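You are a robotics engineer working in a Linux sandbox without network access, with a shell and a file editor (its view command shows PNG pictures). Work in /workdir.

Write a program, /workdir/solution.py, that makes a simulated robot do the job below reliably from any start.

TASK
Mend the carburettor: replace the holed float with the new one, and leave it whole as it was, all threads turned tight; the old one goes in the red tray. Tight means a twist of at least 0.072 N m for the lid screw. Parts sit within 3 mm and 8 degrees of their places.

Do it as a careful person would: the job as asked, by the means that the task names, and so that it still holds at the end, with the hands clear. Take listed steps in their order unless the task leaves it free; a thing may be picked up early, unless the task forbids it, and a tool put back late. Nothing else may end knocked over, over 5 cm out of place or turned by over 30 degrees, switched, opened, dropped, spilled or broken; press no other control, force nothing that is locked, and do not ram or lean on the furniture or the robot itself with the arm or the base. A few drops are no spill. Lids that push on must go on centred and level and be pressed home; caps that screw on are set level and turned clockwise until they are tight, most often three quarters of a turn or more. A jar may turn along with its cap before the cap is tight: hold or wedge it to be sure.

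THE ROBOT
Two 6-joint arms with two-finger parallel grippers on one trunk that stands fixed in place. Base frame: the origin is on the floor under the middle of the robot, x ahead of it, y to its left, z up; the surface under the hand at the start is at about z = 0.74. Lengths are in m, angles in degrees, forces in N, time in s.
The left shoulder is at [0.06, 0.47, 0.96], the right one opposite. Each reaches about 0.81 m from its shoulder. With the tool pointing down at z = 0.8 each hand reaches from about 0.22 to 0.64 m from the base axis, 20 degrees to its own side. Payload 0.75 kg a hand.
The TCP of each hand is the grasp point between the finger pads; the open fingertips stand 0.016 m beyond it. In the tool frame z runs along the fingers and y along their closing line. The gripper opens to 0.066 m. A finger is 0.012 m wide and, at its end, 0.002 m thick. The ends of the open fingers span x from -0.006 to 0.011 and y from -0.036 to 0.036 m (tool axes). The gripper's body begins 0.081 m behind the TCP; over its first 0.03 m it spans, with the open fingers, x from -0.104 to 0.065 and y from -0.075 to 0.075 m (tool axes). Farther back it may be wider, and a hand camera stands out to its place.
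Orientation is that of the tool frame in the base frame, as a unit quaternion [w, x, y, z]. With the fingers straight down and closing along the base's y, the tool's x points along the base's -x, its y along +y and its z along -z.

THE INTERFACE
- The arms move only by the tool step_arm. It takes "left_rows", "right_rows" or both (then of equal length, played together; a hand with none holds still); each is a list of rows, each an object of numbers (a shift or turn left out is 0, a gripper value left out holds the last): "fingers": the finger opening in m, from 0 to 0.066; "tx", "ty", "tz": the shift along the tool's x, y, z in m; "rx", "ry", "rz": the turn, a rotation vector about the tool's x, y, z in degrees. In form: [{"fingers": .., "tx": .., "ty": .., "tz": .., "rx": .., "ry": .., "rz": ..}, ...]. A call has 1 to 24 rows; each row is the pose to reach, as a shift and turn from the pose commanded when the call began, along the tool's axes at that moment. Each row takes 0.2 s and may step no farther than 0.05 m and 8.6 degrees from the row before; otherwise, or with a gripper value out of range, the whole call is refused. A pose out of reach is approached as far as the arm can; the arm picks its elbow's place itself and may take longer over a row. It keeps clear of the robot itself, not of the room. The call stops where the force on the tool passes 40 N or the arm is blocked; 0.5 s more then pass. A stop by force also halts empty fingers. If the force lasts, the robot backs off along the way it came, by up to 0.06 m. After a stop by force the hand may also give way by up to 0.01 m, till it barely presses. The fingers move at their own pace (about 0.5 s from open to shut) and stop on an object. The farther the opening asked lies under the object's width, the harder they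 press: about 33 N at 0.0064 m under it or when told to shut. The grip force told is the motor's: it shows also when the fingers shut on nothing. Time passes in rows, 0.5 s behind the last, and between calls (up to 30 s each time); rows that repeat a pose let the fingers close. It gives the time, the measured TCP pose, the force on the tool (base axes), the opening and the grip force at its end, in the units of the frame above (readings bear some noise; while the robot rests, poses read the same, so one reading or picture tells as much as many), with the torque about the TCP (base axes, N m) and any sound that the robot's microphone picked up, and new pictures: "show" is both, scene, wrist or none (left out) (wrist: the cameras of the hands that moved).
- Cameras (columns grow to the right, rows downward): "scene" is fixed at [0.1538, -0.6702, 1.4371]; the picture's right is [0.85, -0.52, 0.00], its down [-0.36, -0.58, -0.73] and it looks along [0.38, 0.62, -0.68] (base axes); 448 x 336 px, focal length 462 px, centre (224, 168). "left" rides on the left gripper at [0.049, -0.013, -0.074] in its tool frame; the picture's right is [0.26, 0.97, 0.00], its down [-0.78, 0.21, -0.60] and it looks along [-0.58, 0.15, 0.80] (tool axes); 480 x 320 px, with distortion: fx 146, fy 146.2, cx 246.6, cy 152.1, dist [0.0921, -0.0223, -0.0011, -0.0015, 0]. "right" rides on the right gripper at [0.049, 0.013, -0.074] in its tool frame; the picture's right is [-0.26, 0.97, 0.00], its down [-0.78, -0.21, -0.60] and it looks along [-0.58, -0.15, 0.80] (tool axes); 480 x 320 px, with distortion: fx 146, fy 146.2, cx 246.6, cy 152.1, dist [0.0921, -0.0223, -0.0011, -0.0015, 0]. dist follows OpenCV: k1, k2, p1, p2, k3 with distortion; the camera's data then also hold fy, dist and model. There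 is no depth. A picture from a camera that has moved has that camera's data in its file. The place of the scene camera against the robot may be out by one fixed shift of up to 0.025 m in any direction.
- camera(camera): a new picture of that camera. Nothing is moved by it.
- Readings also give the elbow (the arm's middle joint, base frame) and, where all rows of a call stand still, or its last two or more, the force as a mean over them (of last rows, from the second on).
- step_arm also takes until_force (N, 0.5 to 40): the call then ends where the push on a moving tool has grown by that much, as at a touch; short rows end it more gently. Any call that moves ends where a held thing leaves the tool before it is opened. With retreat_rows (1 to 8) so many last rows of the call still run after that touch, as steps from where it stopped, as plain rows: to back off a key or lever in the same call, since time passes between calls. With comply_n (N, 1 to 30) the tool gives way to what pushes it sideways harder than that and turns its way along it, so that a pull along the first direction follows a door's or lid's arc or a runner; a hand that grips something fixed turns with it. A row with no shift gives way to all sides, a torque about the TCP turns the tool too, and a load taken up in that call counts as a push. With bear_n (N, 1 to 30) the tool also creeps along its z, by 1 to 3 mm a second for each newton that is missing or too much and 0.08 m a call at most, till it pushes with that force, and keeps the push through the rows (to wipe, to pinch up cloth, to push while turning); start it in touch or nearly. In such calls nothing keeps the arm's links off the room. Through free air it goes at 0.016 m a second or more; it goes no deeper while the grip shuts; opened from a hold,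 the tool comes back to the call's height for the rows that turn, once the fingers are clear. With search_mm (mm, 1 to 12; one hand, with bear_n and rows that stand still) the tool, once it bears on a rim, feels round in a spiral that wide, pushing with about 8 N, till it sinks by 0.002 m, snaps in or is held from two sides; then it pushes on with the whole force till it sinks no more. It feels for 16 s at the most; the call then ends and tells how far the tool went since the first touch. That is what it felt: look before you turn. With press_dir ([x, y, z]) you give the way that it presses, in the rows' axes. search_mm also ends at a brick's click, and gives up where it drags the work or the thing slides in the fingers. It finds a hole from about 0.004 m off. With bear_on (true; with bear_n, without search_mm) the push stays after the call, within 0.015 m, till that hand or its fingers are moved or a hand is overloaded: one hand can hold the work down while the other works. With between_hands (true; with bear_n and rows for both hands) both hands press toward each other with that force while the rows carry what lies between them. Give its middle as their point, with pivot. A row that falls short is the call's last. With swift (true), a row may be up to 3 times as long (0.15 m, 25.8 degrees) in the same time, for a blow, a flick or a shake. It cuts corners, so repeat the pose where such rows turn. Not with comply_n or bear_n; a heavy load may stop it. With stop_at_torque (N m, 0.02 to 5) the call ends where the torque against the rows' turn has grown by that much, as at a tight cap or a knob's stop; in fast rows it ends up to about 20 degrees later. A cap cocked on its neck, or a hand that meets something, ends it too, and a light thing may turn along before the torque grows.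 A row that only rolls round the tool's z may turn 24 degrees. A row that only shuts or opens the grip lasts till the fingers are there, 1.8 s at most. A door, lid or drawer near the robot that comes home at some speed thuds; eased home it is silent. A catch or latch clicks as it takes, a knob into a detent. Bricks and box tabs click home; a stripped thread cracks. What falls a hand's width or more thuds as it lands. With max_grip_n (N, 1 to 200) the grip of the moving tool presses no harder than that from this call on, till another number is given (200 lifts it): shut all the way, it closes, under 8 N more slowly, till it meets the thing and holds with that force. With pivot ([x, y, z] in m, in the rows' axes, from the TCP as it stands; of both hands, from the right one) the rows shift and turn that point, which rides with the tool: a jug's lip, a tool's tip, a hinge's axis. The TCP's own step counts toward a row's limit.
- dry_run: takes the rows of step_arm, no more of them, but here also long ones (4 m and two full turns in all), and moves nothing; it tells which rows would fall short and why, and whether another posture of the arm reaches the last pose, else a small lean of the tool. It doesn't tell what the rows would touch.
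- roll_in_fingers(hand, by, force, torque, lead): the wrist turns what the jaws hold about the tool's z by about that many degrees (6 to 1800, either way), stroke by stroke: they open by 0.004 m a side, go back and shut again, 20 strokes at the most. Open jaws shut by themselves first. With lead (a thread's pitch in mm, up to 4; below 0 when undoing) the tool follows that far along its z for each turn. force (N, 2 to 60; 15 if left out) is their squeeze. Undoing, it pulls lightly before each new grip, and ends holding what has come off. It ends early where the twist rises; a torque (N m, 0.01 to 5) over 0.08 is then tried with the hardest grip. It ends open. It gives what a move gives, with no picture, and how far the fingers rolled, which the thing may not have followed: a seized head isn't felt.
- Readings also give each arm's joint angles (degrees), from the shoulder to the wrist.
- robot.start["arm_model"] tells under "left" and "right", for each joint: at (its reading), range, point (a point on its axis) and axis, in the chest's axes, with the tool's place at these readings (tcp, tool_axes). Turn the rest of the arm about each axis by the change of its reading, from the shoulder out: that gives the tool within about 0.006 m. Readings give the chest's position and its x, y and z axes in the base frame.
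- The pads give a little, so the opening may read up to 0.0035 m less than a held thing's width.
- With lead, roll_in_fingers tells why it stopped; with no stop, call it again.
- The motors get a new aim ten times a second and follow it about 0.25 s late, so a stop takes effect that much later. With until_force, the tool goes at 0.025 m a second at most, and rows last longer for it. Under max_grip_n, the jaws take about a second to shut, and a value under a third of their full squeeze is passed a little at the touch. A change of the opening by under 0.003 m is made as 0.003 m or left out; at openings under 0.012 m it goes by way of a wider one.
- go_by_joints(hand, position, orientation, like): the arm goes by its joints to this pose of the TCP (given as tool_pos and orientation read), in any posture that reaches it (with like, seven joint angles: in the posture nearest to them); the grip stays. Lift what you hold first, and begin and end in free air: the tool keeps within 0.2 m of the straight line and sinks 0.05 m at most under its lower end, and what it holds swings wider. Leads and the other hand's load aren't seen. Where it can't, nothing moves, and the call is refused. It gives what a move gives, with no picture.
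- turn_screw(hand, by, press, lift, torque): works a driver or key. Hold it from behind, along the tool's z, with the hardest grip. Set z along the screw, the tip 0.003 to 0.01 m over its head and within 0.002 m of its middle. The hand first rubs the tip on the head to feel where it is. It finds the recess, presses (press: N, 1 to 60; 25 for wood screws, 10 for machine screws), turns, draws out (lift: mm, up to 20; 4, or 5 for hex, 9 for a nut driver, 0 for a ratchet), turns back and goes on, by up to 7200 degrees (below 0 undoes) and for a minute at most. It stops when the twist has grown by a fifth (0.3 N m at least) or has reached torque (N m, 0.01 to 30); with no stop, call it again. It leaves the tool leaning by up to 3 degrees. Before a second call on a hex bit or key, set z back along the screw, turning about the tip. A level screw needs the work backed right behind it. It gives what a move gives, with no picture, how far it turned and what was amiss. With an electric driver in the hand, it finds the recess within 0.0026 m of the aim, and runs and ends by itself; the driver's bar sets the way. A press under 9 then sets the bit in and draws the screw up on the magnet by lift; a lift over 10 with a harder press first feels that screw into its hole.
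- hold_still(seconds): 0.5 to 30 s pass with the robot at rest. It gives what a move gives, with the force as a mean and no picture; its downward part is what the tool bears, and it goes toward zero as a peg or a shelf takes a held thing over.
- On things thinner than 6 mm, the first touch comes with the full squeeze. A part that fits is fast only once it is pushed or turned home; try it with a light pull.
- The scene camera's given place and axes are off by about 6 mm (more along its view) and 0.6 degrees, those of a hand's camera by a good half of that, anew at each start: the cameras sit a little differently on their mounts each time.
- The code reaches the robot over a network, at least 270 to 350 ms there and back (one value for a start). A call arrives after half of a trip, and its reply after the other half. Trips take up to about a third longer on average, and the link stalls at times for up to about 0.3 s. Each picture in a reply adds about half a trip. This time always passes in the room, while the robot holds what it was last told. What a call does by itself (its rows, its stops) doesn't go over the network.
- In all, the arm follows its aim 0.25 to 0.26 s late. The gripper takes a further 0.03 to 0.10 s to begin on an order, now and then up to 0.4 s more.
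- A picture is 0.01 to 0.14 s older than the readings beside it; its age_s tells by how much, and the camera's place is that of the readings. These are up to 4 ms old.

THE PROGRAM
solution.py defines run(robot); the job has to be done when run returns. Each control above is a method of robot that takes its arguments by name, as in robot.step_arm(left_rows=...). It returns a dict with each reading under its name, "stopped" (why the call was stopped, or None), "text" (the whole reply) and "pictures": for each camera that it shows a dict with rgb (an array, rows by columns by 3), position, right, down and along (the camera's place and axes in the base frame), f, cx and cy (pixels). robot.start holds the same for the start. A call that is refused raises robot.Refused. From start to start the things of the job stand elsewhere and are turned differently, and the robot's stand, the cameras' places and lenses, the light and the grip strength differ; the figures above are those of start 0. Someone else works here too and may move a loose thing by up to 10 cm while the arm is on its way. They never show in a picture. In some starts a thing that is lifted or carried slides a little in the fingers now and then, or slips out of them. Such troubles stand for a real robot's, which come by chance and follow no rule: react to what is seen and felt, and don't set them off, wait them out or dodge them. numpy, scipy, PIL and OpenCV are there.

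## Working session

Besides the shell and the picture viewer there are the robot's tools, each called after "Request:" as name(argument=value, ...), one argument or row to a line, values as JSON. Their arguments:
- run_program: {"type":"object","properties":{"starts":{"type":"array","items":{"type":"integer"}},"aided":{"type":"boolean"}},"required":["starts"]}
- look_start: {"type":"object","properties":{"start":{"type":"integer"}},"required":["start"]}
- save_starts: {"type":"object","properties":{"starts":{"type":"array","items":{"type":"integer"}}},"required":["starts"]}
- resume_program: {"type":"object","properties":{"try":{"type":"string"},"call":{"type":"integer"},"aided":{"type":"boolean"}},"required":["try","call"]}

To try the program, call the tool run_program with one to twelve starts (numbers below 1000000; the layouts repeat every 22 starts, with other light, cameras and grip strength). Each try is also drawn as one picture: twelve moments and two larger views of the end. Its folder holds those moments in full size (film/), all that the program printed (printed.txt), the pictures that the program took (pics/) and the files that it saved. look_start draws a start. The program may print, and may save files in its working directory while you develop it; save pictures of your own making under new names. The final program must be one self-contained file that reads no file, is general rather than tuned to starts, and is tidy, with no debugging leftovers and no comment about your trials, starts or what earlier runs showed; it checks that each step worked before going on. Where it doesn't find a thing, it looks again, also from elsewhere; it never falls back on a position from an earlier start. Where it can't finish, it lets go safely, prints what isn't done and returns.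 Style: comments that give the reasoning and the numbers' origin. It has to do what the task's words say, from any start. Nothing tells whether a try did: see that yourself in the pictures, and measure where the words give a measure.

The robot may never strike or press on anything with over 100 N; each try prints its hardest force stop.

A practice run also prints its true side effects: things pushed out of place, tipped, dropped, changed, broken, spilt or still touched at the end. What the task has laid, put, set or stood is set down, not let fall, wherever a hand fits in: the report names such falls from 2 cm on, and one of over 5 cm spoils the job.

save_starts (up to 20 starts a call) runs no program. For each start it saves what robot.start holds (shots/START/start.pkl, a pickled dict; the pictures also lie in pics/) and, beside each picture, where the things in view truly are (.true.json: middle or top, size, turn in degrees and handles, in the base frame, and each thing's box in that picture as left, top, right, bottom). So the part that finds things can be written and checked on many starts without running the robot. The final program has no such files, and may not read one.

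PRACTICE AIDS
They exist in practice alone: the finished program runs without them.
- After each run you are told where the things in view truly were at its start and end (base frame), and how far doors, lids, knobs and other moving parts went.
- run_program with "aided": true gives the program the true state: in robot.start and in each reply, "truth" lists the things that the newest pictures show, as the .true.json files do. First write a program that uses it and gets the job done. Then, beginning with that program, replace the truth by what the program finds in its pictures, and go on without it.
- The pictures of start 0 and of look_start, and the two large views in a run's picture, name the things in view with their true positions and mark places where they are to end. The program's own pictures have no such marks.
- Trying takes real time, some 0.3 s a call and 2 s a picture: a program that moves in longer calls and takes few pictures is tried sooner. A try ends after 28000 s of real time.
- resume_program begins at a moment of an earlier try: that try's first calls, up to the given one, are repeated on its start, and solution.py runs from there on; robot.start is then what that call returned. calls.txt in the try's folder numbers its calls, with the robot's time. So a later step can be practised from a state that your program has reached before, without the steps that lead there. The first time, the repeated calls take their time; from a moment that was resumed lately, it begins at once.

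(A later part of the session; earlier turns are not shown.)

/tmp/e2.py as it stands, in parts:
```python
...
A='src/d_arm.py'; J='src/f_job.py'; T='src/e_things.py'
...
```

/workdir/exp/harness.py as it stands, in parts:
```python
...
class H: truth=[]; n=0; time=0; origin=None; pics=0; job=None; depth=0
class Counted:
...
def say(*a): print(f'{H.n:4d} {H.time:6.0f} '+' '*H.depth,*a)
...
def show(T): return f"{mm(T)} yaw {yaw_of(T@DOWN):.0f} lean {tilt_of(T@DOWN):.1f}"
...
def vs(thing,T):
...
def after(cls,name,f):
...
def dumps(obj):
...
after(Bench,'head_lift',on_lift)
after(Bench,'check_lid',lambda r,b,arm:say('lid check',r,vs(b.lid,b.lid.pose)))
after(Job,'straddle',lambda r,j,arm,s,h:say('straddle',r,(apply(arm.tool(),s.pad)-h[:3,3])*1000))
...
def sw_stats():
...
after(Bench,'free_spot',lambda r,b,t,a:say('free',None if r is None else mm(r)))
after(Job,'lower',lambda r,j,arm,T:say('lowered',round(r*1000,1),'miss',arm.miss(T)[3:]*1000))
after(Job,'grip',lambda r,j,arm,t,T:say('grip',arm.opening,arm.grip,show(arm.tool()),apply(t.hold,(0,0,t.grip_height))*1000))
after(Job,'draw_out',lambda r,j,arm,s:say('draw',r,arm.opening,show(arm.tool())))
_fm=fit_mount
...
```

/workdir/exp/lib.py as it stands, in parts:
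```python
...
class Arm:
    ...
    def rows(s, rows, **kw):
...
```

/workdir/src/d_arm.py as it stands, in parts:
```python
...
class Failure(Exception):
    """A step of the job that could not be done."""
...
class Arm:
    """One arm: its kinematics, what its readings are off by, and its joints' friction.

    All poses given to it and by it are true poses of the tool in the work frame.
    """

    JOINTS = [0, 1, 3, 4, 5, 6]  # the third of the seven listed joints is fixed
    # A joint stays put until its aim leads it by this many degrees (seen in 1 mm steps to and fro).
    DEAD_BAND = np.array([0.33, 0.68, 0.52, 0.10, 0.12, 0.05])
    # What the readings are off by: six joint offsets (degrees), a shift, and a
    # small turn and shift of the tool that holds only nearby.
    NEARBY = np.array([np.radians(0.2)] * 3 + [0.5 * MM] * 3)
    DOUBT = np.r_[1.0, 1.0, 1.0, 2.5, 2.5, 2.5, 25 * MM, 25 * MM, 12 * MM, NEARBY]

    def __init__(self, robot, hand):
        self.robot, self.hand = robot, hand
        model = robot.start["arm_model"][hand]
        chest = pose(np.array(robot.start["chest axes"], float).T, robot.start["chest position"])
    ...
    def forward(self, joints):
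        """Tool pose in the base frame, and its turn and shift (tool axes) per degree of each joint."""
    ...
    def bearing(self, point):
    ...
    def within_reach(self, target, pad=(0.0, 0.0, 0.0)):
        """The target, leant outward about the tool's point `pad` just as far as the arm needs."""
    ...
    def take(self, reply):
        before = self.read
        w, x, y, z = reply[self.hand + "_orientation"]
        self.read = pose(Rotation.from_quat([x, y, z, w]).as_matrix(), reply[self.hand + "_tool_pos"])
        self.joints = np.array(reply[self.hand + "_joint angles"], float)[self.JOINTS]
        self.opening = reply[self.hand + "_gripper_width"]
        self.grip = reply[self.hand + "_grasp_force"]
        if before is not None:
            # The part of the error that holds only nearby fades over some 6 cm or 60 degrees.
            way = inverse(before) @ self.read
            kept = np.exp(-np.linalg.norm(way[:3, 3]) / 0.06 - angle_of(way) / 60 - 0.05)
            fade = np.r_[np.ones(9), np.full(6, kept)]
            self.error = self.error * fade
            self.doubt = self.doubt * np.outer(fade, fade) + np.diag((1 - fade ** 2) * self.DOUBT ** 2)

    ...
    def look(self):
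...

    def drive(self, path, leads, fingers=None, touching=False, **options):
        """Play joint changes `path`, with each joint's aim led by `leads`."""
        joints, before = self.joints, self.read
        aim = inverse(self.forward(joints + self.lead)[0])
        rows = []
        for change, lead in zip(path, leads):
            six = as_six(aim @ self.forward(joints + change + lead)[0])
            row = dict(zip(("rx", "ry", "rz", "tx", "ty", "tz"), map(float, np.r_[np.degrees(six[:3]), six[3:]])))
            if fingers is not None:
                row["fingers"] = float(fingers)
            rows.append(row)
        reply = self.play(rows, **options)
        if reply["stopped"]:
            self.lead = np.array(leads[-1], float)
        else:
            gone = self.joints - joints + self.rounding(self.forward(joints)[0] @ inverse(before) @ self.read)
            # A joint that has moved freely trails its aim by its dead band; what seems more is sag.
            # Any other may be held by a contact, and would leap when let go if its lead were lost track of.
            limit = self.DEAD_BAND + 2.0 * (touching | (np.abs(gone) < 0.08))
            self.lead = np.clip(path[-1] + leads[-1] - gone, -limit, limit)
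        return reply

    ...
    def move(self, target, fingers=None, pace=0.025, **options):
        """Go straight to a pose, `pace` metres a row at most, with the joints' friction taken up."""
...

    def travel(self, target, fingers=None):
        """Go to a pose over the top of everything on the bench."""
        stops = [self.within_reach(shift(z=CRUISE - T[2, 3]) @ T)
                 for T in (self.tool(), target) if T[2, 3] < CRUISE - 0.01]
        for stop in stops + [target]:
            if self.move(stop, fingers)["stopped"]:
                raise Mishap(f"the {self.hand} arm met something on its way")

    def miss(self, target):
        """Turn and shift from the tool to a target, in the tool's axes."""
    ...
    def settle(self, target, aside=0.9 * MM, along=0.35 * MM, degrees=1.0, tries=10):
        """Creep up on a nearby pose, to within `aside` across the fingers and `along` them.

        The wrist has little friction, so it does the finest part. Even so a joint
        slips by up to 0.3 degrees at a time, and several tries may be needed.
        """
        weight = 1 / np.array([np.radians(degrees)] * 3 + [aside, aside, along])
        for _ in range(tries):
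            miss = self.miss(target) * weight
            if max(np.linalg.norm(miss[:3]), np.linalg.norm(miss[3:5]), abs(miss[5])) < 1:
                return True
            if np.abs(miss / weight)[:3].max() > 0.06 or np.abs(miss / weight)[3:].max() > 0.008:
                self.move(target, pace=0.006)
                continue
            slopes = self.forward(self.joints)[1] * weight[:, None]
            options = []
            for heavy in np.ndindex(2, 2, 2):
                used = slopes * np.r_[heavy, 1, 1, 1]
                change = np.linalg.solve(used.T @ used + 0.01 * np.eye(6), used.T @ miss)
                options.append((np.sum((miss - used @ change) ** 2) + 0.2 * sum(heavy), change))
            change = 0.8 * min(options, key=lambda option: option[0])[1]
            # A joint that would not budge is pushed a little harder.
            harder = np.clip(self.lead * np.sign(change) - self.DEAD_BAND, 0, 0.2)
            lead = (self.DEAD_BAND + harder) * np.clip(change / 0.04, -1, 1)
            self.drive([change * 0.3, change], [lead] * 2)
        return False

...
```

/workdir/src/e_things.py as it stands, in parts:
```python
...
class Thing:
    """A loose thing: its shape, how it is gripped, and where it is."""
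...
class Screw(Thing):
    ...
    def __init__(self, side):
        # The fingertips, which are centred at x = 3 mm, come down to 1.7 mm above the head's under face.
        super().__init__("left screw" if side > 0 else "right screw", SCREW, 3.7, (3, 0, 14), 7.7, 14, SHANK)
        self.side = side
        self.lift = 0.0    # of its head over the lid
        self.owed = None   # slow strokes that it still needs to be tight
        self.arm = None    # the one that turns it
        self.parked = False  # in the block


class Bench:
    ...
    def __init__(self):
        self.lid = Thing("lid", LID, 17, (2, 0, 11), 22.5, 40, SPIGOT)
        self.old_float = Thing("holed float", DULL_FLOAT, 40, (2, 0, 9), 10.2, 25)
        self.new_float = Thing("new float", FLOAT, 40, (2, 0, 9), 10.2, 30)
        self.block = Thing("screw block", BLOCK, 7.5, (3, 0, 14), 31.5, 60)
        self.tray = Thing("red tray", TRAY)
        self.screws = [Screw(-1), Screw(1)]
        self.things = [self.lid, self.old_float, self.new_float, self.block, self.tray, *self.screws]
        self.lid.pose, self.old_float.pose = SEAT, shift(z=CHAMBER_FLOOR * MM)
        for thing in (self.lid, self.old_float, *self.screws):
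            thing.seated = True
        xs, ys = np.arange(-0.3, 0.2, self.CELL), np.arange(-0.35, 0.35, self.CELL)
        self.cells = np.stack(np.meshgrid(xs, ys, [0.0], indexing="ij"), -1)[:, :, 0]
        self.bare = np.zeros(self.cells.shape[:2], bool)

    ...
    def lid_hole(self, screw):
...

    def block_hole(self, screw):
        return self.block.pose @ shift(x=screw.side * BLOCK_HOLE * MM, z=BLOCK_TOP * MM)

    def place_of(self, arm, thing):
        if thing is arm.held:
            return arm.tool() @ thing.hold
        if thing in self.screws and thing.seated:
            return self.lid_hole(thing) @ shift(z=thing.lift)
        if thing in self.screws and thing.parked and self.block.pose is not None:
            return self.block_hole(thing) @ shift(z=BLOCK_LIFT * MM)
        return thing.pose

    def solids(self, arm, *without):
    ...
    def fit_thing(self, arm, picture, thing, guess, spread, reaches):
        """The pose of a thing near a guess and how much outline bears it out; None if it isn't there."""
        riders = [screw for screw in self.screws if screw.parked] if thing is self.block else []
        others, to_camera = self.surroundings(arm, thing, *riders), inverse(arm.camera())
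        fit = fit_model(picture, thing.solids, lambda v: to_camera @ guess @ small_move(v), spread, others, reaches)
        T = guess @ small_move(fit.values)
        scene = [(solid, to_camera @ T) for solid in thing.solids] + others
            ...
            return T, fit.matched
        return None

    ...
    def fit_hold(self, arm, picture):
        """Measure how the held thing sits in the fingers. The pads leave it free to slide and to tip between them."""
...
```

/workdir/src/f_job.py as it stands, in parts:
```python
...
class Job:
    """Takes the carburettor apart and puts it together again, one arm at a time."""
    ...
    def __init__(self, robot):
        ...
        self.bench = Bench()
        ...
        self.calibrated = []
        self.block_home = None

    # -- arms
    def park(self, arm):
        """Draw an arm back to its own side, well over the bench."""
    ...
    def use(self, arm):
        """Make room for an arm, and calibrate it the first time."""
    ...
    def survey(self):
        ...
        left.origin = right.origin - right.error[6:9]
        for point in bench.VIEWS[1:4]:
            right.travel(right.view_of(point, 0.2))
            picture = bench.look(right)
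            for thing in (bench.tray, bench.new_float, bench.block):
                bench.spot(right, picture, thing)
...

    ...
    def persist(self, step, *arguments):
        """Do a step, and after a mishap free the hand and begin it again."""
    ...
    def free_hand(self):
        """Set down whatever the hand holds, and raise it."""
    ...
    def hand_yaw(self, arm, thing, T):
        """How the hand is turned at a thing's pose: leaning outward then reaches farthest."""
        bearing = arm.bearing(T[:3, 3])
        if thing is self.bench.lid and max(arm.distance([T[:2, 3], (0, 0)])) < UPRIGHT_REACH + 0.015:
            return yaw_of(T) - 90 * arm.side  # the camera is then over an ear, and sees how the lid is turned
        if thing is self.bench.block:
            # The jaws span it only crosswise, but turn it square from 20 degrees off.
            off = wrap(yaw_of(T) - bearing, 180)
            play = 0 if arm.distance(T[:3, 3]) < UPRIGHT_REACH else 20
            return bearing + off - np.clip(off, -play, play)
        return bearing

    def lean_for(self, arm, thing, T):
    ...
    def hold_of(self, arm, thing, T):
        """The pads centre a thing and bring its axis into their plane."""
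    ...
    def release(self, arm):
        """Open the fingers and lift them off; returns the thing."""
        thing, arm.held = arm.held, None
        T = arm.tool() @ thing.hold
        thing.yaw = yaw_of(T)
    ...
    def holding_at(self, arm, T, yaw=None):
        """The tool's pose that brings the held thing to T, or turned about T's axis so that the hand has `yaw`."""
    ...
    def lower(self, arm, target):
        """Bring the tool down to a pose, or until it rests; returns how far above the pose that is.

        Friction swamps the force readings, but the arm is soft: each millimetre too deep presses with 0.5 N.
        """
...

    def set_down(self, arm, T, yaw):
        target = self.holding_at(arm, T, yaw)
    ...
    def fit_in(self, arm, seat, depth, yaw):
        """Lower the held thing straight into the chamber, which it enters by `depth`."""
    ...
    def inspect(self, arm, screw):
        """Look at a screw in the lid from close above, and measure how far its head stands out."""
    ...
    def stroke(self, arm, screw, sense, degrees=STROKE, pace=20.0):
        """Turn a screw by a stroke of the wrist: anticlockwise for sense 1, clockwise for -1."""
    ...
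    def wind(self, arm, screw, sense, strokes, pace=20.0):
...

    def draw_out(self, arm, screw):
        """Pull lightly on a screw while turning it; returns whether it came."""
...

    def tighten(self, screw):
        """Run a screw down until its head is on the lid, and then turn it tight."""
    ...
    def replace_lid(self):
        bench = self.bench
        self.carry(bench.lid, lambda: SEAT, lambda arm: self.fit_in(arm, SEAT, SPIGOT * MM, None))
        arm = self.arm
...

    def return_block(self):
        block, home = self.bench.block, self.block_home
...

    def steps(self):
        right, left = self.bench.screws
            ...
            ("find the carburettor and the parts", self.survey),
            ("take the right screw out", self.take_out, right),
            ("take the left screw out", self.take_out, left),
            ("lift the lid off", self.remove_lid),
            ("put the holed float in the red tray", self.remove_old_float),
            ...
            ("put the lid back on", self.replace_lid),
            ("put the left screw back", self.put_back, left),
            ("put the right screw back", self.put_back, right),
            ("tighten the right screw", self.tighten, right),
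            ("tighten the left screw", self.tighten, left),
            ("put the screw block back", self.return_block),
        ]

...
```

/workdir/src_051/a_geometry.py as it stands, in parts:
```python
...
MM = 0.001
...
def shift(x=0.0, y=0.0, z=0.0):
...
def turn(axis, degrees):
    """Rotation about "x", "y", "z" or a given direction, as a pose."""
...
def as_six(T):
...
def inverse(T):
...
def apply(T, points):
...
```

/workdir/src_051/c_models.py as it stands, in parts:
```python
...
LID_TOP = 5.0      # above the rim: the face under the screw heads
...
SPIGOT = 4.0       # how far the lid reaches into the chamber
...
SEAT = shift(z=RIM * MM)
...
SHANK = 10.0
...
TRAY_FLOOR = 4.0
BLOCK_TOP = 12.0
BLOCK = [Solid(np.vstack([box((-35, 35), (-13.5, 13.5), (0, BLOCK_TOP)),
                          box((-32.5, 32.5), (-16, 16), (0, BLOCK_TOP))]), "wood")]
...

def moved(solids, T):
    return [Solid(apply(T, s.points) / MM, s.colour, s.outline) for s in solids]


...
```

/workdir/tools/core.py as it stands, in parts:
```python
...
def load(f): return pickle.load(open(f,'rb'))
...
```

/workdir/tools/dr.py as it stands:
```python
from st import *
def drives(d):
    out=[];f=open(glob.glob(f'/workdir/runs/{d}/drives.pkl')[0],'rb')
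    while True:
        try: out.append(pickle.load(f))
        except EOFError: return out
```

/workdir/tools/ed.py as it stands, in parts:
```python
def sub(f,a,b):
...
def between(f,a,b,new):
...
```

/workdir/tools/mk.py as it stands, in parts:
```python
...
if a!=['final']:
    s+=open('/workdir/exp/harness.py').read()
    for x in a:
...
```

```bash
cd /workdir; cat > /tmp/a.py <<'EOF'
from dr import *
np.set_printoptions(precision=2,suppress=True,linewidth=200)
class R: pass
r=R(); r.start=load('shots/0/start.pkl'); A={h:Arm(r,h) for h in('right','left')}
def lev(arm,q):
    T,S=arm.forward(q); S=S*180/np.pi; R=T[:3,:3]
    tool=-(R@S[3:])[2]   # drop per rad at the TCP
    wr=-(R@(S[3:]+np.cross(S[:3].T,(0,0,-.19)).T))[2]
    return tool,wr
def robust(X,y):
    w=np.ones(len(y))
    for _ in range(20):
        c=np.linalg.lstsq(X*w[:,None],y*w,rcond=None)[0]; e=y-X@c; w=1/np.sqrt(1+(e/.3)**2)
    return c,e
allr={j:[] for j in(0,1,2,4)}
for run in ['052_start1','052_start7','052_start19','049_start1','049_start18','049_start44','049_start0']:
  D=drives(run)
  for hand in('right','left'):
    arm=A[hand]; E=[d for d in D if d['hand']==hand]; rows={j:[] for j in(0,1,2,4)}
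    def sg(d,j):
        if d['touch'] or d['stop'] or len(d['path'])<3: return 0
        last=d['path'][-1][j]-d['path'][-3][j]; 
        return np.sign(last)*(abs(last)>.08)*(abs(d['gone'][j])>.3)
    for p,d in zip(E,E[1:]):
        y=d['path'][-1]+d['leads'][-1]-d['lead']-d['gone']
        t0,w0=lev(arm,d['j']); t1,w1=lev(arm,d['j']+d['gone'])
        for j in rows:
            s0,s1=sg(p,j),sg(d,j)
            if s0 and s1: rows[j].append([y[j],t1[j]-t0[j],w1[j]-w0[j],s1-s0,s1*abs(t1[j])-s0*abs(t0[j])])
    for j in rows:
        a=np.array(rows[j]); allr[j]+=rows[j]
        if len(a)<12 or j in(0,4): continue
        c,e=robust(a[:,[1,3]],a[:,0]); print(run,hand,j,len(a),c,'mad',np.median(np.abs(e)).round(2))
for j in allr:
    a=np.array(allr[j])
    for cols in([3],[1,3],[1,2,3],[1,2,3,4]):
        c,e=robust(a[:,cols],a[:,0]); print(j,len(a),cols,c,'mad',np.median(np.abs(e)).round(2),'p90',np.percentile(np.abs(e),90).round(2))
EOF
./py /tmp/a.py
```

```text
052_start1 right 1 67 [-4.75  0.73] mad 0.21
052_start1 right 2 65 [0.11 0.46] mad 0.42
052_start1 left 2 13 [12.63  0.32] mad 0.3
052_start7 right 1 67 [-5.54  0.77] mad 0.15
052_start7 right 2 86 [-0.06  0.35] mad 0.4
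052_start19 right 1 37 [-5.05  0.82] mad 0.19
052_start19 right 2 42 [-16.23   0.46] mad 0.44
052_start19 left 1 44 [-4.27  0.79] mad 0.21
052_start19 left 2 51 [-7.26  0.26] mad 0.27
049_start1 right 1 14 [-0.03  0.73] mad 0.14
049_start1 right 2 29 [5.74 0.38] mad 0.45
049_start18 right 1 18 [1.99 0.74] mad 0.09
049_start18 right 2 24 [-45.92   0.5 ] mad 0.27
049_start44 right 1 23 [6.99 0.7 ] mad 0.16
049_start44 right 2 20 [-7.44  0.43] mad 0.1
049_start0 right 1 25 [-1.46  0.74] mad 0.18
049_start0 right 2 21 [-9.12  0.38] mad 0.25
0 34 [3] [0.27] mad 0.09 p90 0.2
0 34 [1, 3] [-0.    0.27] mad 0.09 p90 0.2
0 34 [1, 2, 3] [-0.   -0.    0.27] mad 0.09 p90 0.2
0 34 [1, 2, 3, 4] [-0.    0.    0.27  0.  ] mad 0.09 p90 0.2
1 314 [3] [0.72] mad 0.2 p90 0.85
1 314 [1, 3] [-4.45  0.75] mad 0.17 p90 0.54
1 314 [1, 2, 3] [ 0.23 -5.05  0.75] mad 0.17 p90 0.51
1 314 [1, 2, 3, 4] [-0.91 -3.48  0.46  0.55] mad 0.17 p90 0.52
2 360 [3] [0.41] mad 0.38 p90 1.39
2 360 [1, 3] [0.03 0.41] mad 0.38 p90 1.39
2 360 [1, 2, 3] [  7.01 -14.29   0.4 ] mad 0.38 p90 1.41
2 360 [1, 2, 3, 4] [  9.07 -16.12   0.82  -1.48] mad 0.38 p90 1.41
4 415 [3] [0.12] mad 0.31 p90 0.86
4 415 [1, 3] [-4.43  0.12] mad 0.31 p90 0.85
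4 415 [1, 2, 3] [-31.71 559.57   0.12] mad 0.31 p90 0.85
4 415 [1, 2, 3, 4] [-27.63 486.55   0.13  -2.05] mad 0.31 p90 0.85
```

```bash
cd /workdir; cat tools/st.py; ls runs/052_start1/film | head -20; cat > /tmp/a.py <<'EOF'
import cv2,numpy as np
ims=[cv2.resize(cv2.imread(f'runs/052_start1/p{n:04d}.png')[110:200,190:310],None,fx=5,fy=5,interpolation=cv2.INTER_CUBIC) for n in(379,381,401,403) if cv2.imread(f'runs/052_start1/p{n:04d}.png') is not None]
while len(ims)<4: ims.append(ims[0]*0)
cv2.imwrite('view/a.png',np.vstack([np.hstack(ims[:2]),np.hstack(ims[2:])]))
EOF
ls runs/052_start1/p0[34]*.png | tail -8; sed -n '176,192p' runs/052_start1/printed.txt | cut -c1-200; ./py /tmp/a.py
```

```text
import sys; sys.path.insert(0,'/workdir/tools')
from core import *
import io,zlib
def loads(b,robot=None):
    class U(pickle.Unpickler):
        def persistent_load(s,i): return robot if i=='robot' else globals()[i]
    return U(io.BytesIO(zlib.decompress(b))).load()
def state(run,n):
    f=glob.glob(f'/workdir/runs/{run:03d}_*/p{n:04d}.st')[0]
    b,arm,attrs,truth,origin=loads(open(f,'rb').read())
    p=Picture.__new__(Picture); p.__dict__.update(attrs); p.rgb=cv2.imread(f[:-2]+'png')[:,:,::-1].astype(np.float32)
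    p.names=colour_names(p,arm.camera())
    return b,arm,p,truth,origin
def around(p,T,r=30):
    u,v=p.project(T[:3,3][None])[0].astype(int)
    return (max(u-r,0),max(v-r,0),u+r,v+r)
00_0s.png
01_42s.png
02_76s.png
03_114s.png
04_145s.png
05_205s.png
06_257s.png
07_356s.png
08_445s.png
09_619s.png
10_727s.png
11_837s.png
runs/052_start1/p0370.png
runs/052_start1/p0372.png
runs/052_start1/p0380.png
runs/052_start1/p0382.png
runs/052_start1/p0392.png
runs/052_start1/p0394.png
runs/052_start1/p0401.png
runs/052_start1/p0403.png
 366    761  ===== 7 put the left screw back
 370    770  look r [  -4.  -178.9   77.8] yaw 90 lean 0.9 49/55 True corr [-0.1 -0.3 -0.6] 0.3
 370    770  spot True screw block est [  -2.  -162.5    5.6] y-81 t0 ERR [-1.  -0.5 -0.4] true y-81 t0
 372    772  look r [  -2.3 -178.8   42.9] yaw 90 lean 0.5 37/53 True corr [-0.1 -0.2 -0.3] 0.1
 372    772  spot True screw block est [  -2.4 -162.6    5.2] y-81 t0 ERR [-1.4 -0.6 -0.8] true y-81 t0
 374    777  lowered -1.6 miss [ 0.8  1.4 -1.6]
 374    777  straddle True [1.5 0.8 2.1]
 375    778  grip 0.0076 33.2 [   3.9 -175.2   27.3] yaw 90 lean 1.0 [5.2 0.  9.6]
 376    781  > plant right left screw 
 380    788   look r [ -1.6  34.2 114.9] yaw 90 lean 1.4 166/168 True corr [-0.5 -0.3  0.1] 0.2
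 382    791   look r [ 0.2 35.7 94.4] yaw 90 lean 0.3 162/165 True corr [-0.1 -0.   0.3] 0.1
 382    791   hold True [3.6 0.1 9.3] left screw est [ 0.  32.  78.7] y-81 t1 ERR [ 0.  -1.   0.7] true y113 t1
 385    796   peck from [-0.3 -0.3  8.2] to [ 0.  -0.8 -0.5]
 386    798   peck from [ 0.  -0.8  3.5] to [ 0.  -0.7  3.3]
 386    798   > release right
 388    802  ===== 8 put the right screw back
 392    809  look r [  -6.7 -142.9   81.2] yaw 90 lean 0.0 36/46 True corr [-0.1 -0.4 -0.5] 0.2[ WARN:0@0.009] global loadsave.cpp:275 findDecoder imread_('runs/052_start1/p0379.png'): can't open/read file: check file path/integrity
[ WARN:0@0.009] global loadsave.cpp:275 findDecoder imread_('runs/052_start1/p0381.png'): can't open/read file: check file path/integrity
```

View /workdir/view/a.png

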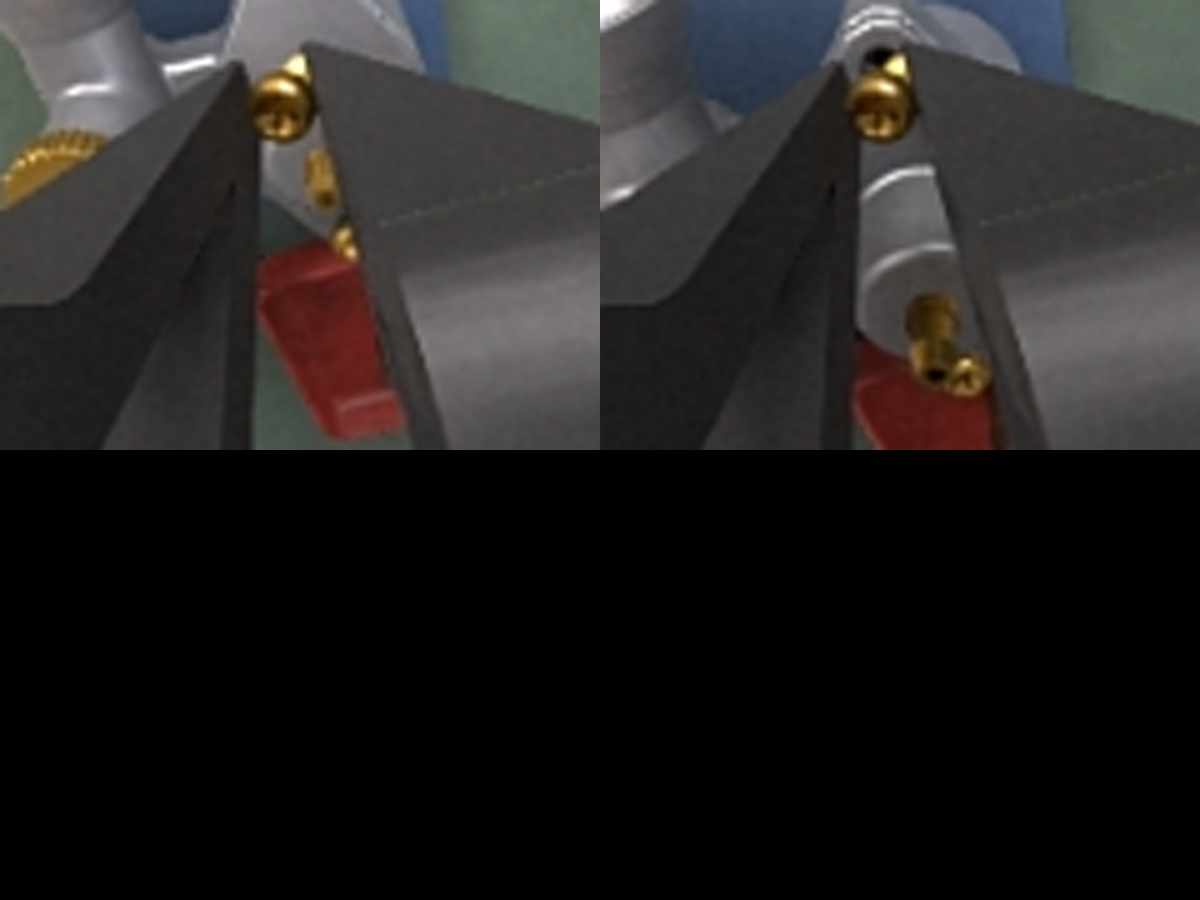

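```bash
cd /workdir; grep -h "hold .* screw est\|grip 0.007\|grip 0.008\|draw True" runs/04[0-9]_*/printed.txt runs/052*/printed.txt | sed 's/est.*ERR/ERR/' | cut -c1-120 | awk '{$2="";print}' | head -120
```

```text
265  draw True 0.0077 [ 0.6 -27.5 110.6] yaw 129 lean 0.3
271  hold True [ 1.9 -0.1 11.5] right screw ERR [ 0.8 -1.5 1.2] true y33 t1
412  draw True 0.008 [ -1.5 34. 110.1] yaw 129 lean 0.8
418  hold True [ 3.4 -0. 12.2] left screw ERR [ 0.5 -2. 1.6] true y-85 t0
526  grip 0.0077 33.0 [ 67.4 -98.9 32.9] yaw 90 lean 0.4 [ 2. 0. 12.8]
533  hold True [ 3.1 -0. 13.5] left screw ERR [-0. -0.7 0.6] true y-85 t1
542  hold True [ 3. 0. 13.8] left screw ERR [ 0.5 -0.7 -0.5] true y-85 t1
548  hold False [ 3. 0. 13.8] left screw ERR [ 0.6 -0.6 -0.3] true y-85 t2
576  grip 0.0074 33.0 [ 54.7 -131.6 32.7] yaw 90 lean 0.2 [ 3.8 0. 13.2]
583  hold True [ 3.6 0.1 13.8] right screw ERR [-0.5 -0.8 0.3] true y32 t0
139  draw True 0.0077 [ -1.6 -28.7 108. ] yaw 131 lean 0.2
145  hold True [ 3.5 -0. 10.5] right screw ERR [-0.6 -0.2 0.6] true y-84 t0
98  draw True 0.0077 [ -3.1 -28.2 105. ] yaw 129 lean 0.4
104  hold True [ 2.7 -0.1 9.6] right screw ERR [ 0.3 -1.5 1.1] true y-124 t1
224  draw True 0.008 [ -2.3 36.1 107.8] yaw 128 lean 1.4
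230  hold True [4.2 0. 9.7] left screw ERR [-0.6 -1.2 0.4] true y-42 t0
390  grip 0.0077 32.6 [ 65.2 -99.8 29.1] yaw 91 lean 0.4 [2.7 0. 8.8]
397  hold True [2.6 0. 9.2] left screw ERR [-0.4 -0.7 0.3] true y-45 t6
413  grip 0.0077 33.2 [ 53.8 -132.7 29.3] yaw 90 lean 0.3 [3.7 0. 9.2]
420  hold True [3.9 0.1 9.4] right screw ERR [ 0.4 -0.4 0.6] true y-123 t4
116  draw True 0.0078 [ -4.3 -31.5 105.1] yaw 128 lean 0.8
122  hold True [ 1.4 0.2 10. ] right screw ERR [-0.4 0.4 -1. ] true y-39 t1
254  draw True 0.0078 [ -2.7 33.8 110.4] yaw 129 lean 0.3
260  hold False [ 2.4 0. 10.9] left screw ERR [-2.1 -0.7 -1.1] true y-105 t0
101  draw True 0.0079 [ -2.1 -29.3 105.6] yaw 128 lean 0.9
107  hold True [ 2.1 -0.2 9.2] right screw ERR [-0.5 -0.5 -0. ] true y-89 t2
318  draw True 0.0077 [ -0.7 31. 108.5] yaw 129 lean 0.8
324  hold True [ 0.6 0. 10.7] left screw ERR [-0.2 -0.8 -1.7] true y-122 t2
335  hold True [ 0.5 -0.1 10.4] left screw ERR [ 0.5 -0.9 -1.2] true y-122 t2
352  hold True [ 0.7 -0.1 10.6] left screw ERR [ 0.1 -0.7 -1.8] true y-121 t2
371  hold True [ 0.6 -0.1 10.6] left screw ERR [ 0.6 -0.8 -2.2] true y-122 t1
622  grip 0.0077 32.9 [129.3 -71.8 26.6] yaw 90 lean 0.5 [4.1 0. 9. ]
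629  hold True [4.6 0.1 9.3] left screw ERR [ 1. -0.6 0.1] true y-121 t1
649  grip 0.0079 32.6 [ 128.1 -106.8 27.8] yaw 90 lean 0.2 [4. 0. 9.2]
656  hold True [ 4.2 -0.1 9.6] right screw ERR [ 0.3 -1.2 0.5] true y-91 t1
91  draw True 0.0078 [ -0.6 -28.1 107.2] yaw 129 lean 0.8
97  hold True [2.9 0.2 9.5] right screw ERR [ 0.6 -0.6 0.1] true y126 t1
245  draw True 0.0078 [ -0.2 34.5 107.1] yaw 128 lean 0.6
251  hold True [2.5 0.1 8.8] left screw ERR [ 1.5 -0.1 1.4] true y167 t1
258  hold True [2.5 0.3 8.9] left screw ERR [ 1.1 -0. -0.3] true y167 t1
475  grip 0.0078 26.0 [ 69.9 -97.3 28.2] yaw 90 lean 0.5 [3.6 0. 8.7]
482  hold True [3.6 0. 8.6] left screw ERR [ 0.4 -0.2 0.9] true y167 t0
510  grip 0.0078 25.8 [ 56.9 -130.3 28.3] yaw 90 lean 0.3 [4.1 0. 8.9]
517  hold True [2.9 0.1 8.8] right screw ERR [-0.7 -0.3 0.3] true y125 t1
100  draw True 0.0078 [ -1.7 -27.9 110.8] yaw 127 lean 1.2
106  hold True [3.1 0.1 9.6] right screw ERR [-1.1 -0.4 -0.2] true y-118 t1
201  draw True 0.0078 [-1.6 31.3 95.9] yaw 128 lean 1.4
207  hold True [0.6 0.2 8.7] left screw ERR [-1.8 -1. 0.5] true y115 t0
375  grip 0.0076 33.2 [ 3.9 -175.2 27.3] yaw 90 lean 1.0 [5.2 0. 9.6]
382  hold True [3.6 0.1 9.3] left screw ERR [ 0. -1. 0.7] true y113 t1
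396  grip 0.008 32.8 [ -3.7 -142.5 26.9] yaw 90 lean 0.1 [1.8 0. 9.1]
403  hold True [2.3 0.4 9.9] right screw ERR [ 0.2 -0.6 -0.9] true y-110 t14
134  draw True 0.0078 [ -2.4 -30.8 99.7] yaw 128 lean 0.6
140  hold True [ 2.3 -0.1 8.6] right screw ERR [ 0.2 0.8 -1.7] true y71 t1
261  draw True 0.0078 [ 1.8 29.2 108.6] yaw -50 lean 0.1
267  hold True [3.7 0.1 9.1] left screw ERR [-0.4 -0.2 -1.9] true y7 t1
388  grip 0.0078 33.4 [-95.3 -20.5 26.3] yaw -90 lean 0.2 [4. 0. 8.6]
395  hold True [3. 0.2 8.5] left screw ERR [-0.2 1. -0.1] true y9 t5
410  grip 0.0078 33.1 [-130. -14.8 25.9] yaw 90 lean 0.3 [2.3 0. 8.5]
417  hold True [4.4 0.1 9.8] right screw ERR [ 0.1 -0.7 -0.6] true y78 t15
97  draw True 0.008 [ -4.3 -30.7 106.8] yaw 128 lean 0.8
103  hold True [ 2.3 -0. 8.4] right screw ERR [-0.4 -0.3 0.6] true y135 t1
216  draw True 0.008 [ -0.4 29.3 112.1] yaw 127 lean 0.6
222  hold True [-0.9 -0.1 8.3] left screw ERR [-1.1 -0.3 0.8] true y115 t1
389  grip 0.008 24.0 [ 45.8 -121.2 27.6] yaw 90 lean 0.3 [4.5 0. 8.7]
396  hold True [4.6 0.2 8.7] left screw ERR [0.1 0.1 0.7] true y114 t2
415  hold True [4.1 0.2 8.5] left screw ERR [0.2 0.6 0.7] true y113 t3
434  hold True [4.6 0.3 8.5] left screw ERR [-0.2 0.3 0.4] true y113 t2
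462  grip 0.008 23.7 [ 41.1 -85.8 27.4] yaw 90 lean 0.2 [4.7 0. 8.4]
469  hold True [4.8 0.3 8.9] right screw ERR [-0.9 -0.5 0.6] true y134 t1
```

```bash
cd /workdir; for r in 047_start0 048_start18 048_start44 052_start1 052_start7 052_start19; do echo == $r; grep -h "hold .* \(lid\|float\) est\|grip 0.01\|grip 0.02\|grip 0.03\|lid check" runs/$r/printed.txt | sed 's/est.*ERR/ERR/; s/\[[^]]*\] yaw/yaw/' | cut -c1-120 | awk '{$2="";print}' | head -16; done; cat > /tmp/a.py <<'EOF'
import cv2,numpy as np,glob
fs=['052_start19/p0415','052_start19/p0417','052_start19/p0393','052_start19/p0395','052_start1/p0380','052_start1/p0382']
ims=[cv2.resize(cv2.imread(f'runs/{f}.png')[115:165,215:285],None,fx=6,fy=6,interpolation=cv2.INTER_CUBIC) for f in fs]
cv2.imwrite('view/a.png',np.hstack([np.vstack(ims[i:i+2]) for i in(0,2,4)]))
EOF
./py /tmp/a.py
```

```text
== 047_start0
247  grip 0.0224 33.1 yaw 90 lean 0.2 [ 2.3 0. 11.2]
305  grip 0.0102 32.9 yaw 41 lean 15.6 [1.4 0. 7.5]
330  grip 0.0102 33.2 yaw 53 lean 0.4 [0.7 0. 5.4]
335  hold True [ 1.3 -0.2 4.9] new float ERR [ 0. 0.4 -0.2] true y-34 t1
337  hold True [ 1.5 -0.2 4.9] new float ERR [-0.5 -0.6 1. ] true y-34 t1
359  grip 0.0221 32.8 yaw 91 lean 0.7 [ 3.7 0. 11.8]
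364  hold True [ 3.1 -0.3 10.4] lid ERR [-0.2 0.5 -0.6] true y-90 t1
366  hold True [ 4. -0.4 9.5] lid ERR [ 0.4 -0.6 -0. ] true y-90 t0
375  lid check True lid ERR [0. 0. 0.] true y-90 t0
== 048_start18
402  grip 0.022 32.7 yaw 90 lean 0.3 [1.7 0. 9.8]
424  grip 0.0103 33.9 yaw 46 lean 0.8 [-0.2 0. 6.1]
474  grip 0.0106 32.6 yaw -39 lean 23.6 [-0. 0. 7.8]
479  hold True [-0.1 0.1 8.5] new float ERR [-0.8 0.6 -0.2] true y89 t0
481  hold True [-0.1 0.1 8.7] new float ERR [-0.8 0.4 -0.5] true y89 t1
486  hold True [-0.1 -0. 8.8] new float ERR [-0.8 0.2 -0.7] true y89 t0
499  hold True [-0.1 -0. 8.8] new float ERR [-0.4 -0.2 -0.3] true y89 t1
519  hold True [-0.1 0. 8.8] new float ERR [-0.2 -0.2 -0.6] true y89 t0
545  grip 0.0103 32.3 yaw -45 lean 0.2 [ 2.8 0. 10.3]
565  grip 0.0106 33.1 yaw 65 lean 0.2 [1.1 0. 8.5]
570  hold True [ 1.6 -0. 8.6] new float ERR [ 0.4 -0.1 -0.5] true y57 t0
572  hold True [ 1.7 -0. 8.6] new float ERR [-0.1 -0. -0.2] true y57 t0
590  grip 0.022 32.7 yaw 90 lean 0.3 [ 1.9 0. 10.3]
595  hold False [ 1.9 0. 10.3] lid ERR [-0.1 -0.4 -2. ] true y-91 t0
597  hold True [ 1.7 -0.1 9.9] lid ERR [ 0.1 -0.5 -1.1] true y-90 t0
611  lid check True lid ERR [0. 0. 0.] true y-90 t0
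== 048_start44
274  grip 0.0226 25.5 yaw 90 lean 0.1 [ 3.1 0. 10.7]
296  grip 0.0105 25.8 yaw 41 lean 16.3 [ 2.9 0. 10. ]
327  grip 0.0105 25.8 yaw 55 lean 0.3 [0.6 0. 7.9]
332  hold True [ 1.1 -0. 7.7] new float ERR [0. 0.3 0.5] true y-35 t0
334  hold True [ 1.5 -0.1 7.7] new float ERR [-0.6 -0.3 -0.3] true y-35 t0
351  grip 0.0221 26.6 yaw 90 lean 0.1 [ 2.3 0. 10.1]
356  hold True [ 1.8 -0.1 9.1] lid ERR [-0.2 0.2 0.1] true y-90 t0
358  hold True [ 1.6 -0.2 8.9] lid ERR [0.2 0.2 0.2] true y-90 t1
370  hold True [ 1.5 -0.1 8.8] lid ERR [-0.3 0.2 0.1] true y-90 t1
377  hold True [ 1.6 -0.1 8.4] lid ERR [-0.4 0.5 -0.2] true y-90 t1
390  hold True [ 1.4 -0.2 8.7] lid ERR [-0.1 0.8 0.3] true y-90 t1
417  grip 0.0221 26.0 yaw 91 lean 0.5 [ 3.2 0. 10.4]
422  hold True [ 3.2 -0. 9.4] lid ERR [-0.5 0.4 -0.2] true y-90 t0
424  hold True [ 3. -0.1 9.4] lid ERR [ 0.4 0.1 -0.7] true y-90 t1
443  hold True [ 3.1 -0. 9.1] lid ERR [ 0.5 -0.1 0.2] true y-90 t1
464  lid check True lid ERR [0. 0. 0.] true y-89 t0
== 052_start1
234  grip 0.0218 33.6 yaw 90 lean 0.6 [-1.6 0. 7. ]
253  grip 0.0104 33.6 yaw 41 lean 18.0 [2.6 0. 8.8]
301  grip 0.0104 33.1 yaw -36 lean 6.3 [ 3.3 0. 10.2]
326  grip 0.0104 33.3 yaw 57 lean 0.5 [0.6 0. 7.1]
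331  hold True [-0.9 0. 6.6] new float ERR [1.3 1.9 0.3] true y-173 t1
333  hold True [-2.1 0.1 6.5] new float ERR [2.2 2. 1.1] true y-173 t0
354  grip 0.022 32.7 yaw 90 lean 0.3 [ 2.3 0. 10. ]
359  hold True [ 2.4 -0.1 8.5] lid ERR [-0.2 -0.4 0.4] true y-90 t0
361  hold True [ 2.8 -0.1 8.1] lid ERR [ 0.4 -0.1 0.1] true y-90 t0
366  lid check True lid ERR [ 0. -1. 0.] true y-90 t0
== 052_start7
244  grip 0.0227 24.2 yaw 90 lean 0.2 [ 3. 0. 10.]
268  grip 0.0105 24.0 yaw 42 lean 8.1 [2.6 0. 7.9]
317  grip 0.0107 24.2 yaw -37 lean 30.3 [3.8 0. 9.5]
341  grip 0.0107 24.1 yaw 61 lean 0.5 [3.3 0. 9.7]
346  hold True [ 3. -0. 9.4] new float ERR [-0.1 -0.4 -2. ] true y-17 t1
348  hold True [ 3.3 -0.1 9.1] new float ERR [-0.5 0. -1.5] true y-17 t0
367  grip 0.0223 23.8 yaw 91 lean 0.0 [ 2.3 0. 11.2]
372  hold True [ 1.9 -0.2 10.1] lid ERR [-0.6 -0.1 -1.4] true y-90 t0
374  hold True [ 2.2 -0. 9.5] lid ERR [-0.7 0. -0.5] true y-90 t1
379  lid check True lid ERR [0. 0. 0.] true y-90 t0
== 052_start19
36  grip 0.0314 33.3 yaw 62 lean 0.8 [ 1. 0. 10.7]
292  grip 0.0226 33.0 yaw -90 lean 4.5 [ 3.9 0. 14. ]
311  grip 0.0104 32.9 yaw -52 lean 4.2 [3.1 0. 9.5]
333  grip 0.0104 32.9 yaw -35 lean 0.4 [3. 0. 7.8]
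338  hold True [2. 0.1 7.5] new float ERR [ 2.5 -1.3 -2. ] true y-31 t1
340  hold True [3.8 0.1 7.2] new float ERR [ 1. -0.1 -3.4] true y-32 t0
363  grip 0.0226 32.6 yaw -87 lean 3.9 [ 3. 0. 11.6]
368  hold True [ 2.9 0.2 11. ] lid ERR [-0.1 -0.6 -1. ] true y-89 t1
370  hold True [ 2.8 0.3 11.1] lid ERR [-0.2 -0.3 -0.8] true y-89 t1
378  lid check True lid ERR [0. 0. 0.] true y-89 t0
651  grip 0.0314 33.0 yaw -1 lean 0.3 [ 2.6 0. 10.7]
```

View /workdir/view/a.png

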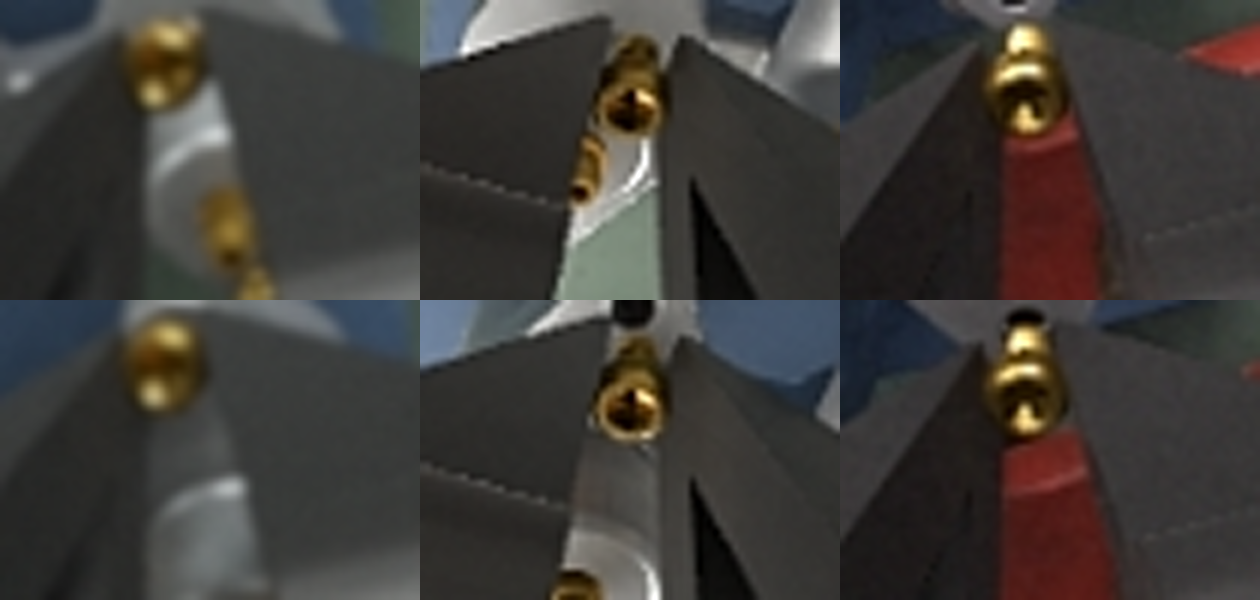

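```bash
cd /workdir; cp -r src src_052; cp exp/harness.py exp/harness_052.py; cat > /tmp/e3.py <<'EOF'
from ed import *
A='src/d_arm.py'; J='src/f_job.py'; T='src/e_things.py'; M='src/c_models.py'; H='exp/harness.py'
# arm
sub(A,'''    # What the readings are off by''','''    SAG = 4.5  # degrees that the shoulder hangs lower for each metre of reach (fitted to some 300 moves)
    # What the readings are off by''')
sub(A,'''        aim = inverse(self.forward(joints + self.lead)[0])
        rows = []
        for change, lead in zip(path, leads):
            six = as_six(aim @ self.forward(joints + change + lead)[0])
''','''        back, rows = inverse(self.aim(joints, self.lead)), []
        for change, lead in zip(path, leads):
            six = as_six(back @ self.aim(joints + change, lead))
''')
sub(A,'''    def drive(self''','''    def aim(self, joints, lead):
        """The pose that has to be commanded to hold these joints with this lead."""
        reach = np.linalg.norm((self.forward(joints)[0][:3, 3] - self.pivots[0])[:2])
        return self.forward(joints + lead - self.SAG * reach * np.eye(6)[1])[0]

    def drive(self''')
sub(A,"- self.DEAD_BAND, 0, 0.2)","- self.DEAD_BAND, 0, 0.8)")
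sub(A,'''    def travel(self''','''    def relax(self):
        """Stop pressing on what the tool has come down on."""
        self.drive([np.zeros(6)] * 2, [self.lead / 2, np.zeros(6)], touching=True)

    def travel(self''')
sub(A,'''        self.grip = reply[self.hand + "_grasp_force"]
''','''        self.grip = reply[self.hand + "_grasp_force"]
        self.force = np.array(reply[self.hand + "_ft_force"])
''')
# job
between(J,'''        Friction swamps''',"    def set_down(",'''        The arm is soft, so aiming 3 mm too deep presses with only a few newtons.
        """
        for beyond in (0.003, 0.005, 0.007):
            arm.move(shift(z=-beyond) @ target, pace=0.003, touching=True)
            height = arm.tool()[2, 3] - target[2, 3]
            if height < 1.5 * MM or arm.force[2] > 9:  # friction alone reads up to 5 N
                break
        return height

''')
sub(J,'''        thing, arm.held = arm.held, None
''','''        arm.relax()
        thing, arm.held = arm.held, None
''')
sub(J,'''        self.block_home = None\n''','')
sub(J,"        for point in bench.VIEWS[1:4]:\n","        for point in bench.VIEWS[1:4]:\n")
s=open('/workdir/'+J).read().replace("(bench.tray, bench.new_float, bench.block)","(bench.tray, bench.new_float)"); open('/workdir/'+J,'w').write(s)
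between(J,"        if thing is self.bench.block:\n            # The jaws","        return bearing\n\n    def lean_for","")
sub(J,'''        bearing = arm.bearing(T[:3, 3])
        if thing is self.bench.lid''','''        if thing is self.bench.lid''')
sub(J,"        return bearing\n\n    def lean_for","        return arm.bearing(T[:3, 3])\n\n    def lean_for")
sub(J,'''        if thing is self.bench.block:
            yaw = 180 * round(yaw / 180)
''','')
between(J,"    def draw_out(","    def tighten(",'''    def comes_loose(self, arm, screw):
        """Pull lightly on a screw while turning it, and let it down again; returns whether it came."""
        self.stroke(arm, screw, 1, self.STROKE - 25)
        low, point = arm.tool(), apply(arm.tool(), screw.pad)
        screw.hold = self.hold_of(arm, screw, self.bench.lid_hole(screw) @ shift(z=Screw.TRAVEL))
        # The arm is so soft that a thread which still holds just keeps it down.
        arm.move(shift(*point) @ shift(z=0.006) @ turn("z", 20) @ shift(*-point) @ low, pace=0.003, touching=True)
        rise = arm.tool()[2, 3] - low[2, 3]
        came = arm.opening > screw.width / 2 and rise > 0.003
        print("PULL", round(rise * 1000, 1), arm.force, arm.opening)
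        if self.lower(arm, shift(z=-rise) @ arm.tool()) > 0.003 and came:
            screw.seated, arm.held = False, screw
            self.plant(arm, screw)
        return came

    def plant(self, arm, screw):
        """Stand the held screw in its hole. With a millimetre of play it may take some pecks."""
        bench, hole = self.bench, self.bench.lid_hole(screw)
        tip = shift(z=-SHANK * MM)

        def target(height, aside=0.0):
            T = hole @ shift(y=aside, z=height) @ inverse(tip)
            return arm.within_reach(self.holding_at(arm, T, -90 * arm.side), (screw.hold @ tip)[:3, 3])

        # The pads fix the screw's tip crosswise, but along them it may have tipped unseen.
        for aside in MM * np.array([0, 0, 1, -1, 0, 2, -2, 1, -1, 3, -3, 0, 4, -4, 2, -2]):
            arm.move(shift(z=0.008) @ arm.tool(), pace=0.004)
            arm.move(target(0.007), pace=0.008)
            bench.fit_hold(arm, bench.look(arm))
            arm.settle(target(0.003, aside), 0.5 * MM, 1 * MM, tries=15)
            arm.move(target(-0.005, aside), pace=0.002, touching=True)
            if (hole - arm.tool() @ screw.hold @ tip)[2, 3] > 0.002 and self.lower(arm, target(-0.006, aside)) < 1.5 * MM:
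                self.release(arm).pose = None
                screw.seated = True
                return
        raise Failure(f"the {screw.name} will not go into its hole")

    def loosen(self, screw):
        """Undo a screw until its thread lets go. It stays in the lid's hole, where it cannot get lost."""
        arm = self.use(screw.arm)
        for _ in range(8):
            if self.inspect(arm, screw) > 0.9 * MM:
                break
            self.wind(arm, screw, 1, 3, pace=4.0)  # a tight screw gives way only slowly to fingers
            self.wind(arm, screw, 1, 9)
        else:
            raise Failure(f"the {screw.name} will not come undone")
        for _ in range(8):
            self.wind(arm, screw, 1, max(round((Screw.TRAVEL - screw.lift) / self.RISE), 0) + 2)
            if self.comes_loose(arm, screw):
                self.inspect(arm, screw)
                return
        raise Failure(f"the {screw.name} will not come out of its thread")

''')
between(J,"    def return_block(","    def steps(","")
between(J,'''            ("take the right screw out"''','''            ("lift the lid off"''','''            ("undo the right screw", self.loosen, right),
            ("undo the left screw", self.loosen, left),
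''')
between(J,'''            ("put the left screw back"''','''            ("tighten the right screw"''','')
sub(J,'''            ("put the screw block back", self.return_block),\n''','')
sub(J,"self.fit_in(arm, SEAT, SPIGOT * MM, None)","self.fit_in(arm, SEAT, (SHANK - LID_TOP) * MM, None)")
# things
sub(T,'''        self.block = Thing("screw block", BLOCK, 7.5, (3, 0, 14), 31.5, 60)\n''','')
sub(T,"self.new_float, self.block, self.tray","self.new_float, self.tray")
sub(T,"        self.parked = False  # in the block\n","")
between(T,"    def block_hole(","    def place_of(","")
between(T,"        if thing in self.screws and thing.seated:","        return thing.pose\n",'''        if thing in self.screws and thing.seated:
            lid, lift = self.place_of(arm, self.lid), thing.lift if self.lid.seated else 0.0
            return None if lid is None else lid @ inverse(SEAT) @ self.lid_hole(thing) @ shift(z=lift)
''')
sub(T,"riders = [screw for screw in self.screws if screw.parked] if thing is self.block else []","riders = self.screws if thing is self.lid else []")
between(M,"BLOCK_TOP = 12.0","\n\ndef moved(","")
# harness
sub(H,"after(Job,'draw_out',lambda r,j,arm,s:say('draw',r,arm.opening,show(arm.tool())))","after(Job,'comes_loose',lambda r,j,arm,s:say('loose',r))")
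sub(H,"after(Bench,'check_lid',lambda r,b,arm:say('lid check',r,vs(b.lid,b.lid.pose)))","""def screws_truth():
    return [(((np.array(t['centre'])-H.origin)*1000-(0,0,66.3)).round(1).tolist(),t['tilt']) for t in H.truth if t['name']=='lid screw' and 'centre' in t] if H.origin is not None else ''
after(Bench,'check_lid',lambda r,b,arm:say('lid check',r,vs(b.lid,b.lid.pose),screws_truth()))""")
sub(H,"say('lowered',round(r*1000,1),'miss',arm.miss(T)[3:]*1000)","say('lowered',round(r*1000,1),'miss',arm.miss(T)[3:]*1000,'fz',arm.force[2])")
EOF
./py /tmp/e3.py; cat > exp/lidx.py <<'EOF'

def run(robot):
    robot=Counted(robot); job=Job(robot); H.job=job; b=job.bench; S=job.steps()
    try:
        for k in range(3):
            open(f'cp{k:02d}_{H.n}.st','wb').write(dumps((job,k,H.n,H.origin)))
            say('=====',k,S[k][0]); job.persist(*S[k][1:]); sw_stats()
        for rep in range(5):
            open(f'cp03_{H.n}.st','wb').write(dumps((job,3,H.n,H.origin)))
            say('===== off'); job.persist(job.remove_lid); say('===== on'); job.persist(job.replace_lid)
            for s in b.screws:
                try: job.inspect(job.use(s.arm),s)
                except Failure as e: say(e)
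    except (Failure,robot.Refused) as e:
        say('FAILED',repr(e)); print(traceback.format_exc()[-900:])
    job.free_hand(); job.park(job.arm)
    for k in range(30): print(' '*60)
EOF
python tools/mk.py lidx; grep -n "block\|BLOCK" src/*.py
```

```text
(no output)
```

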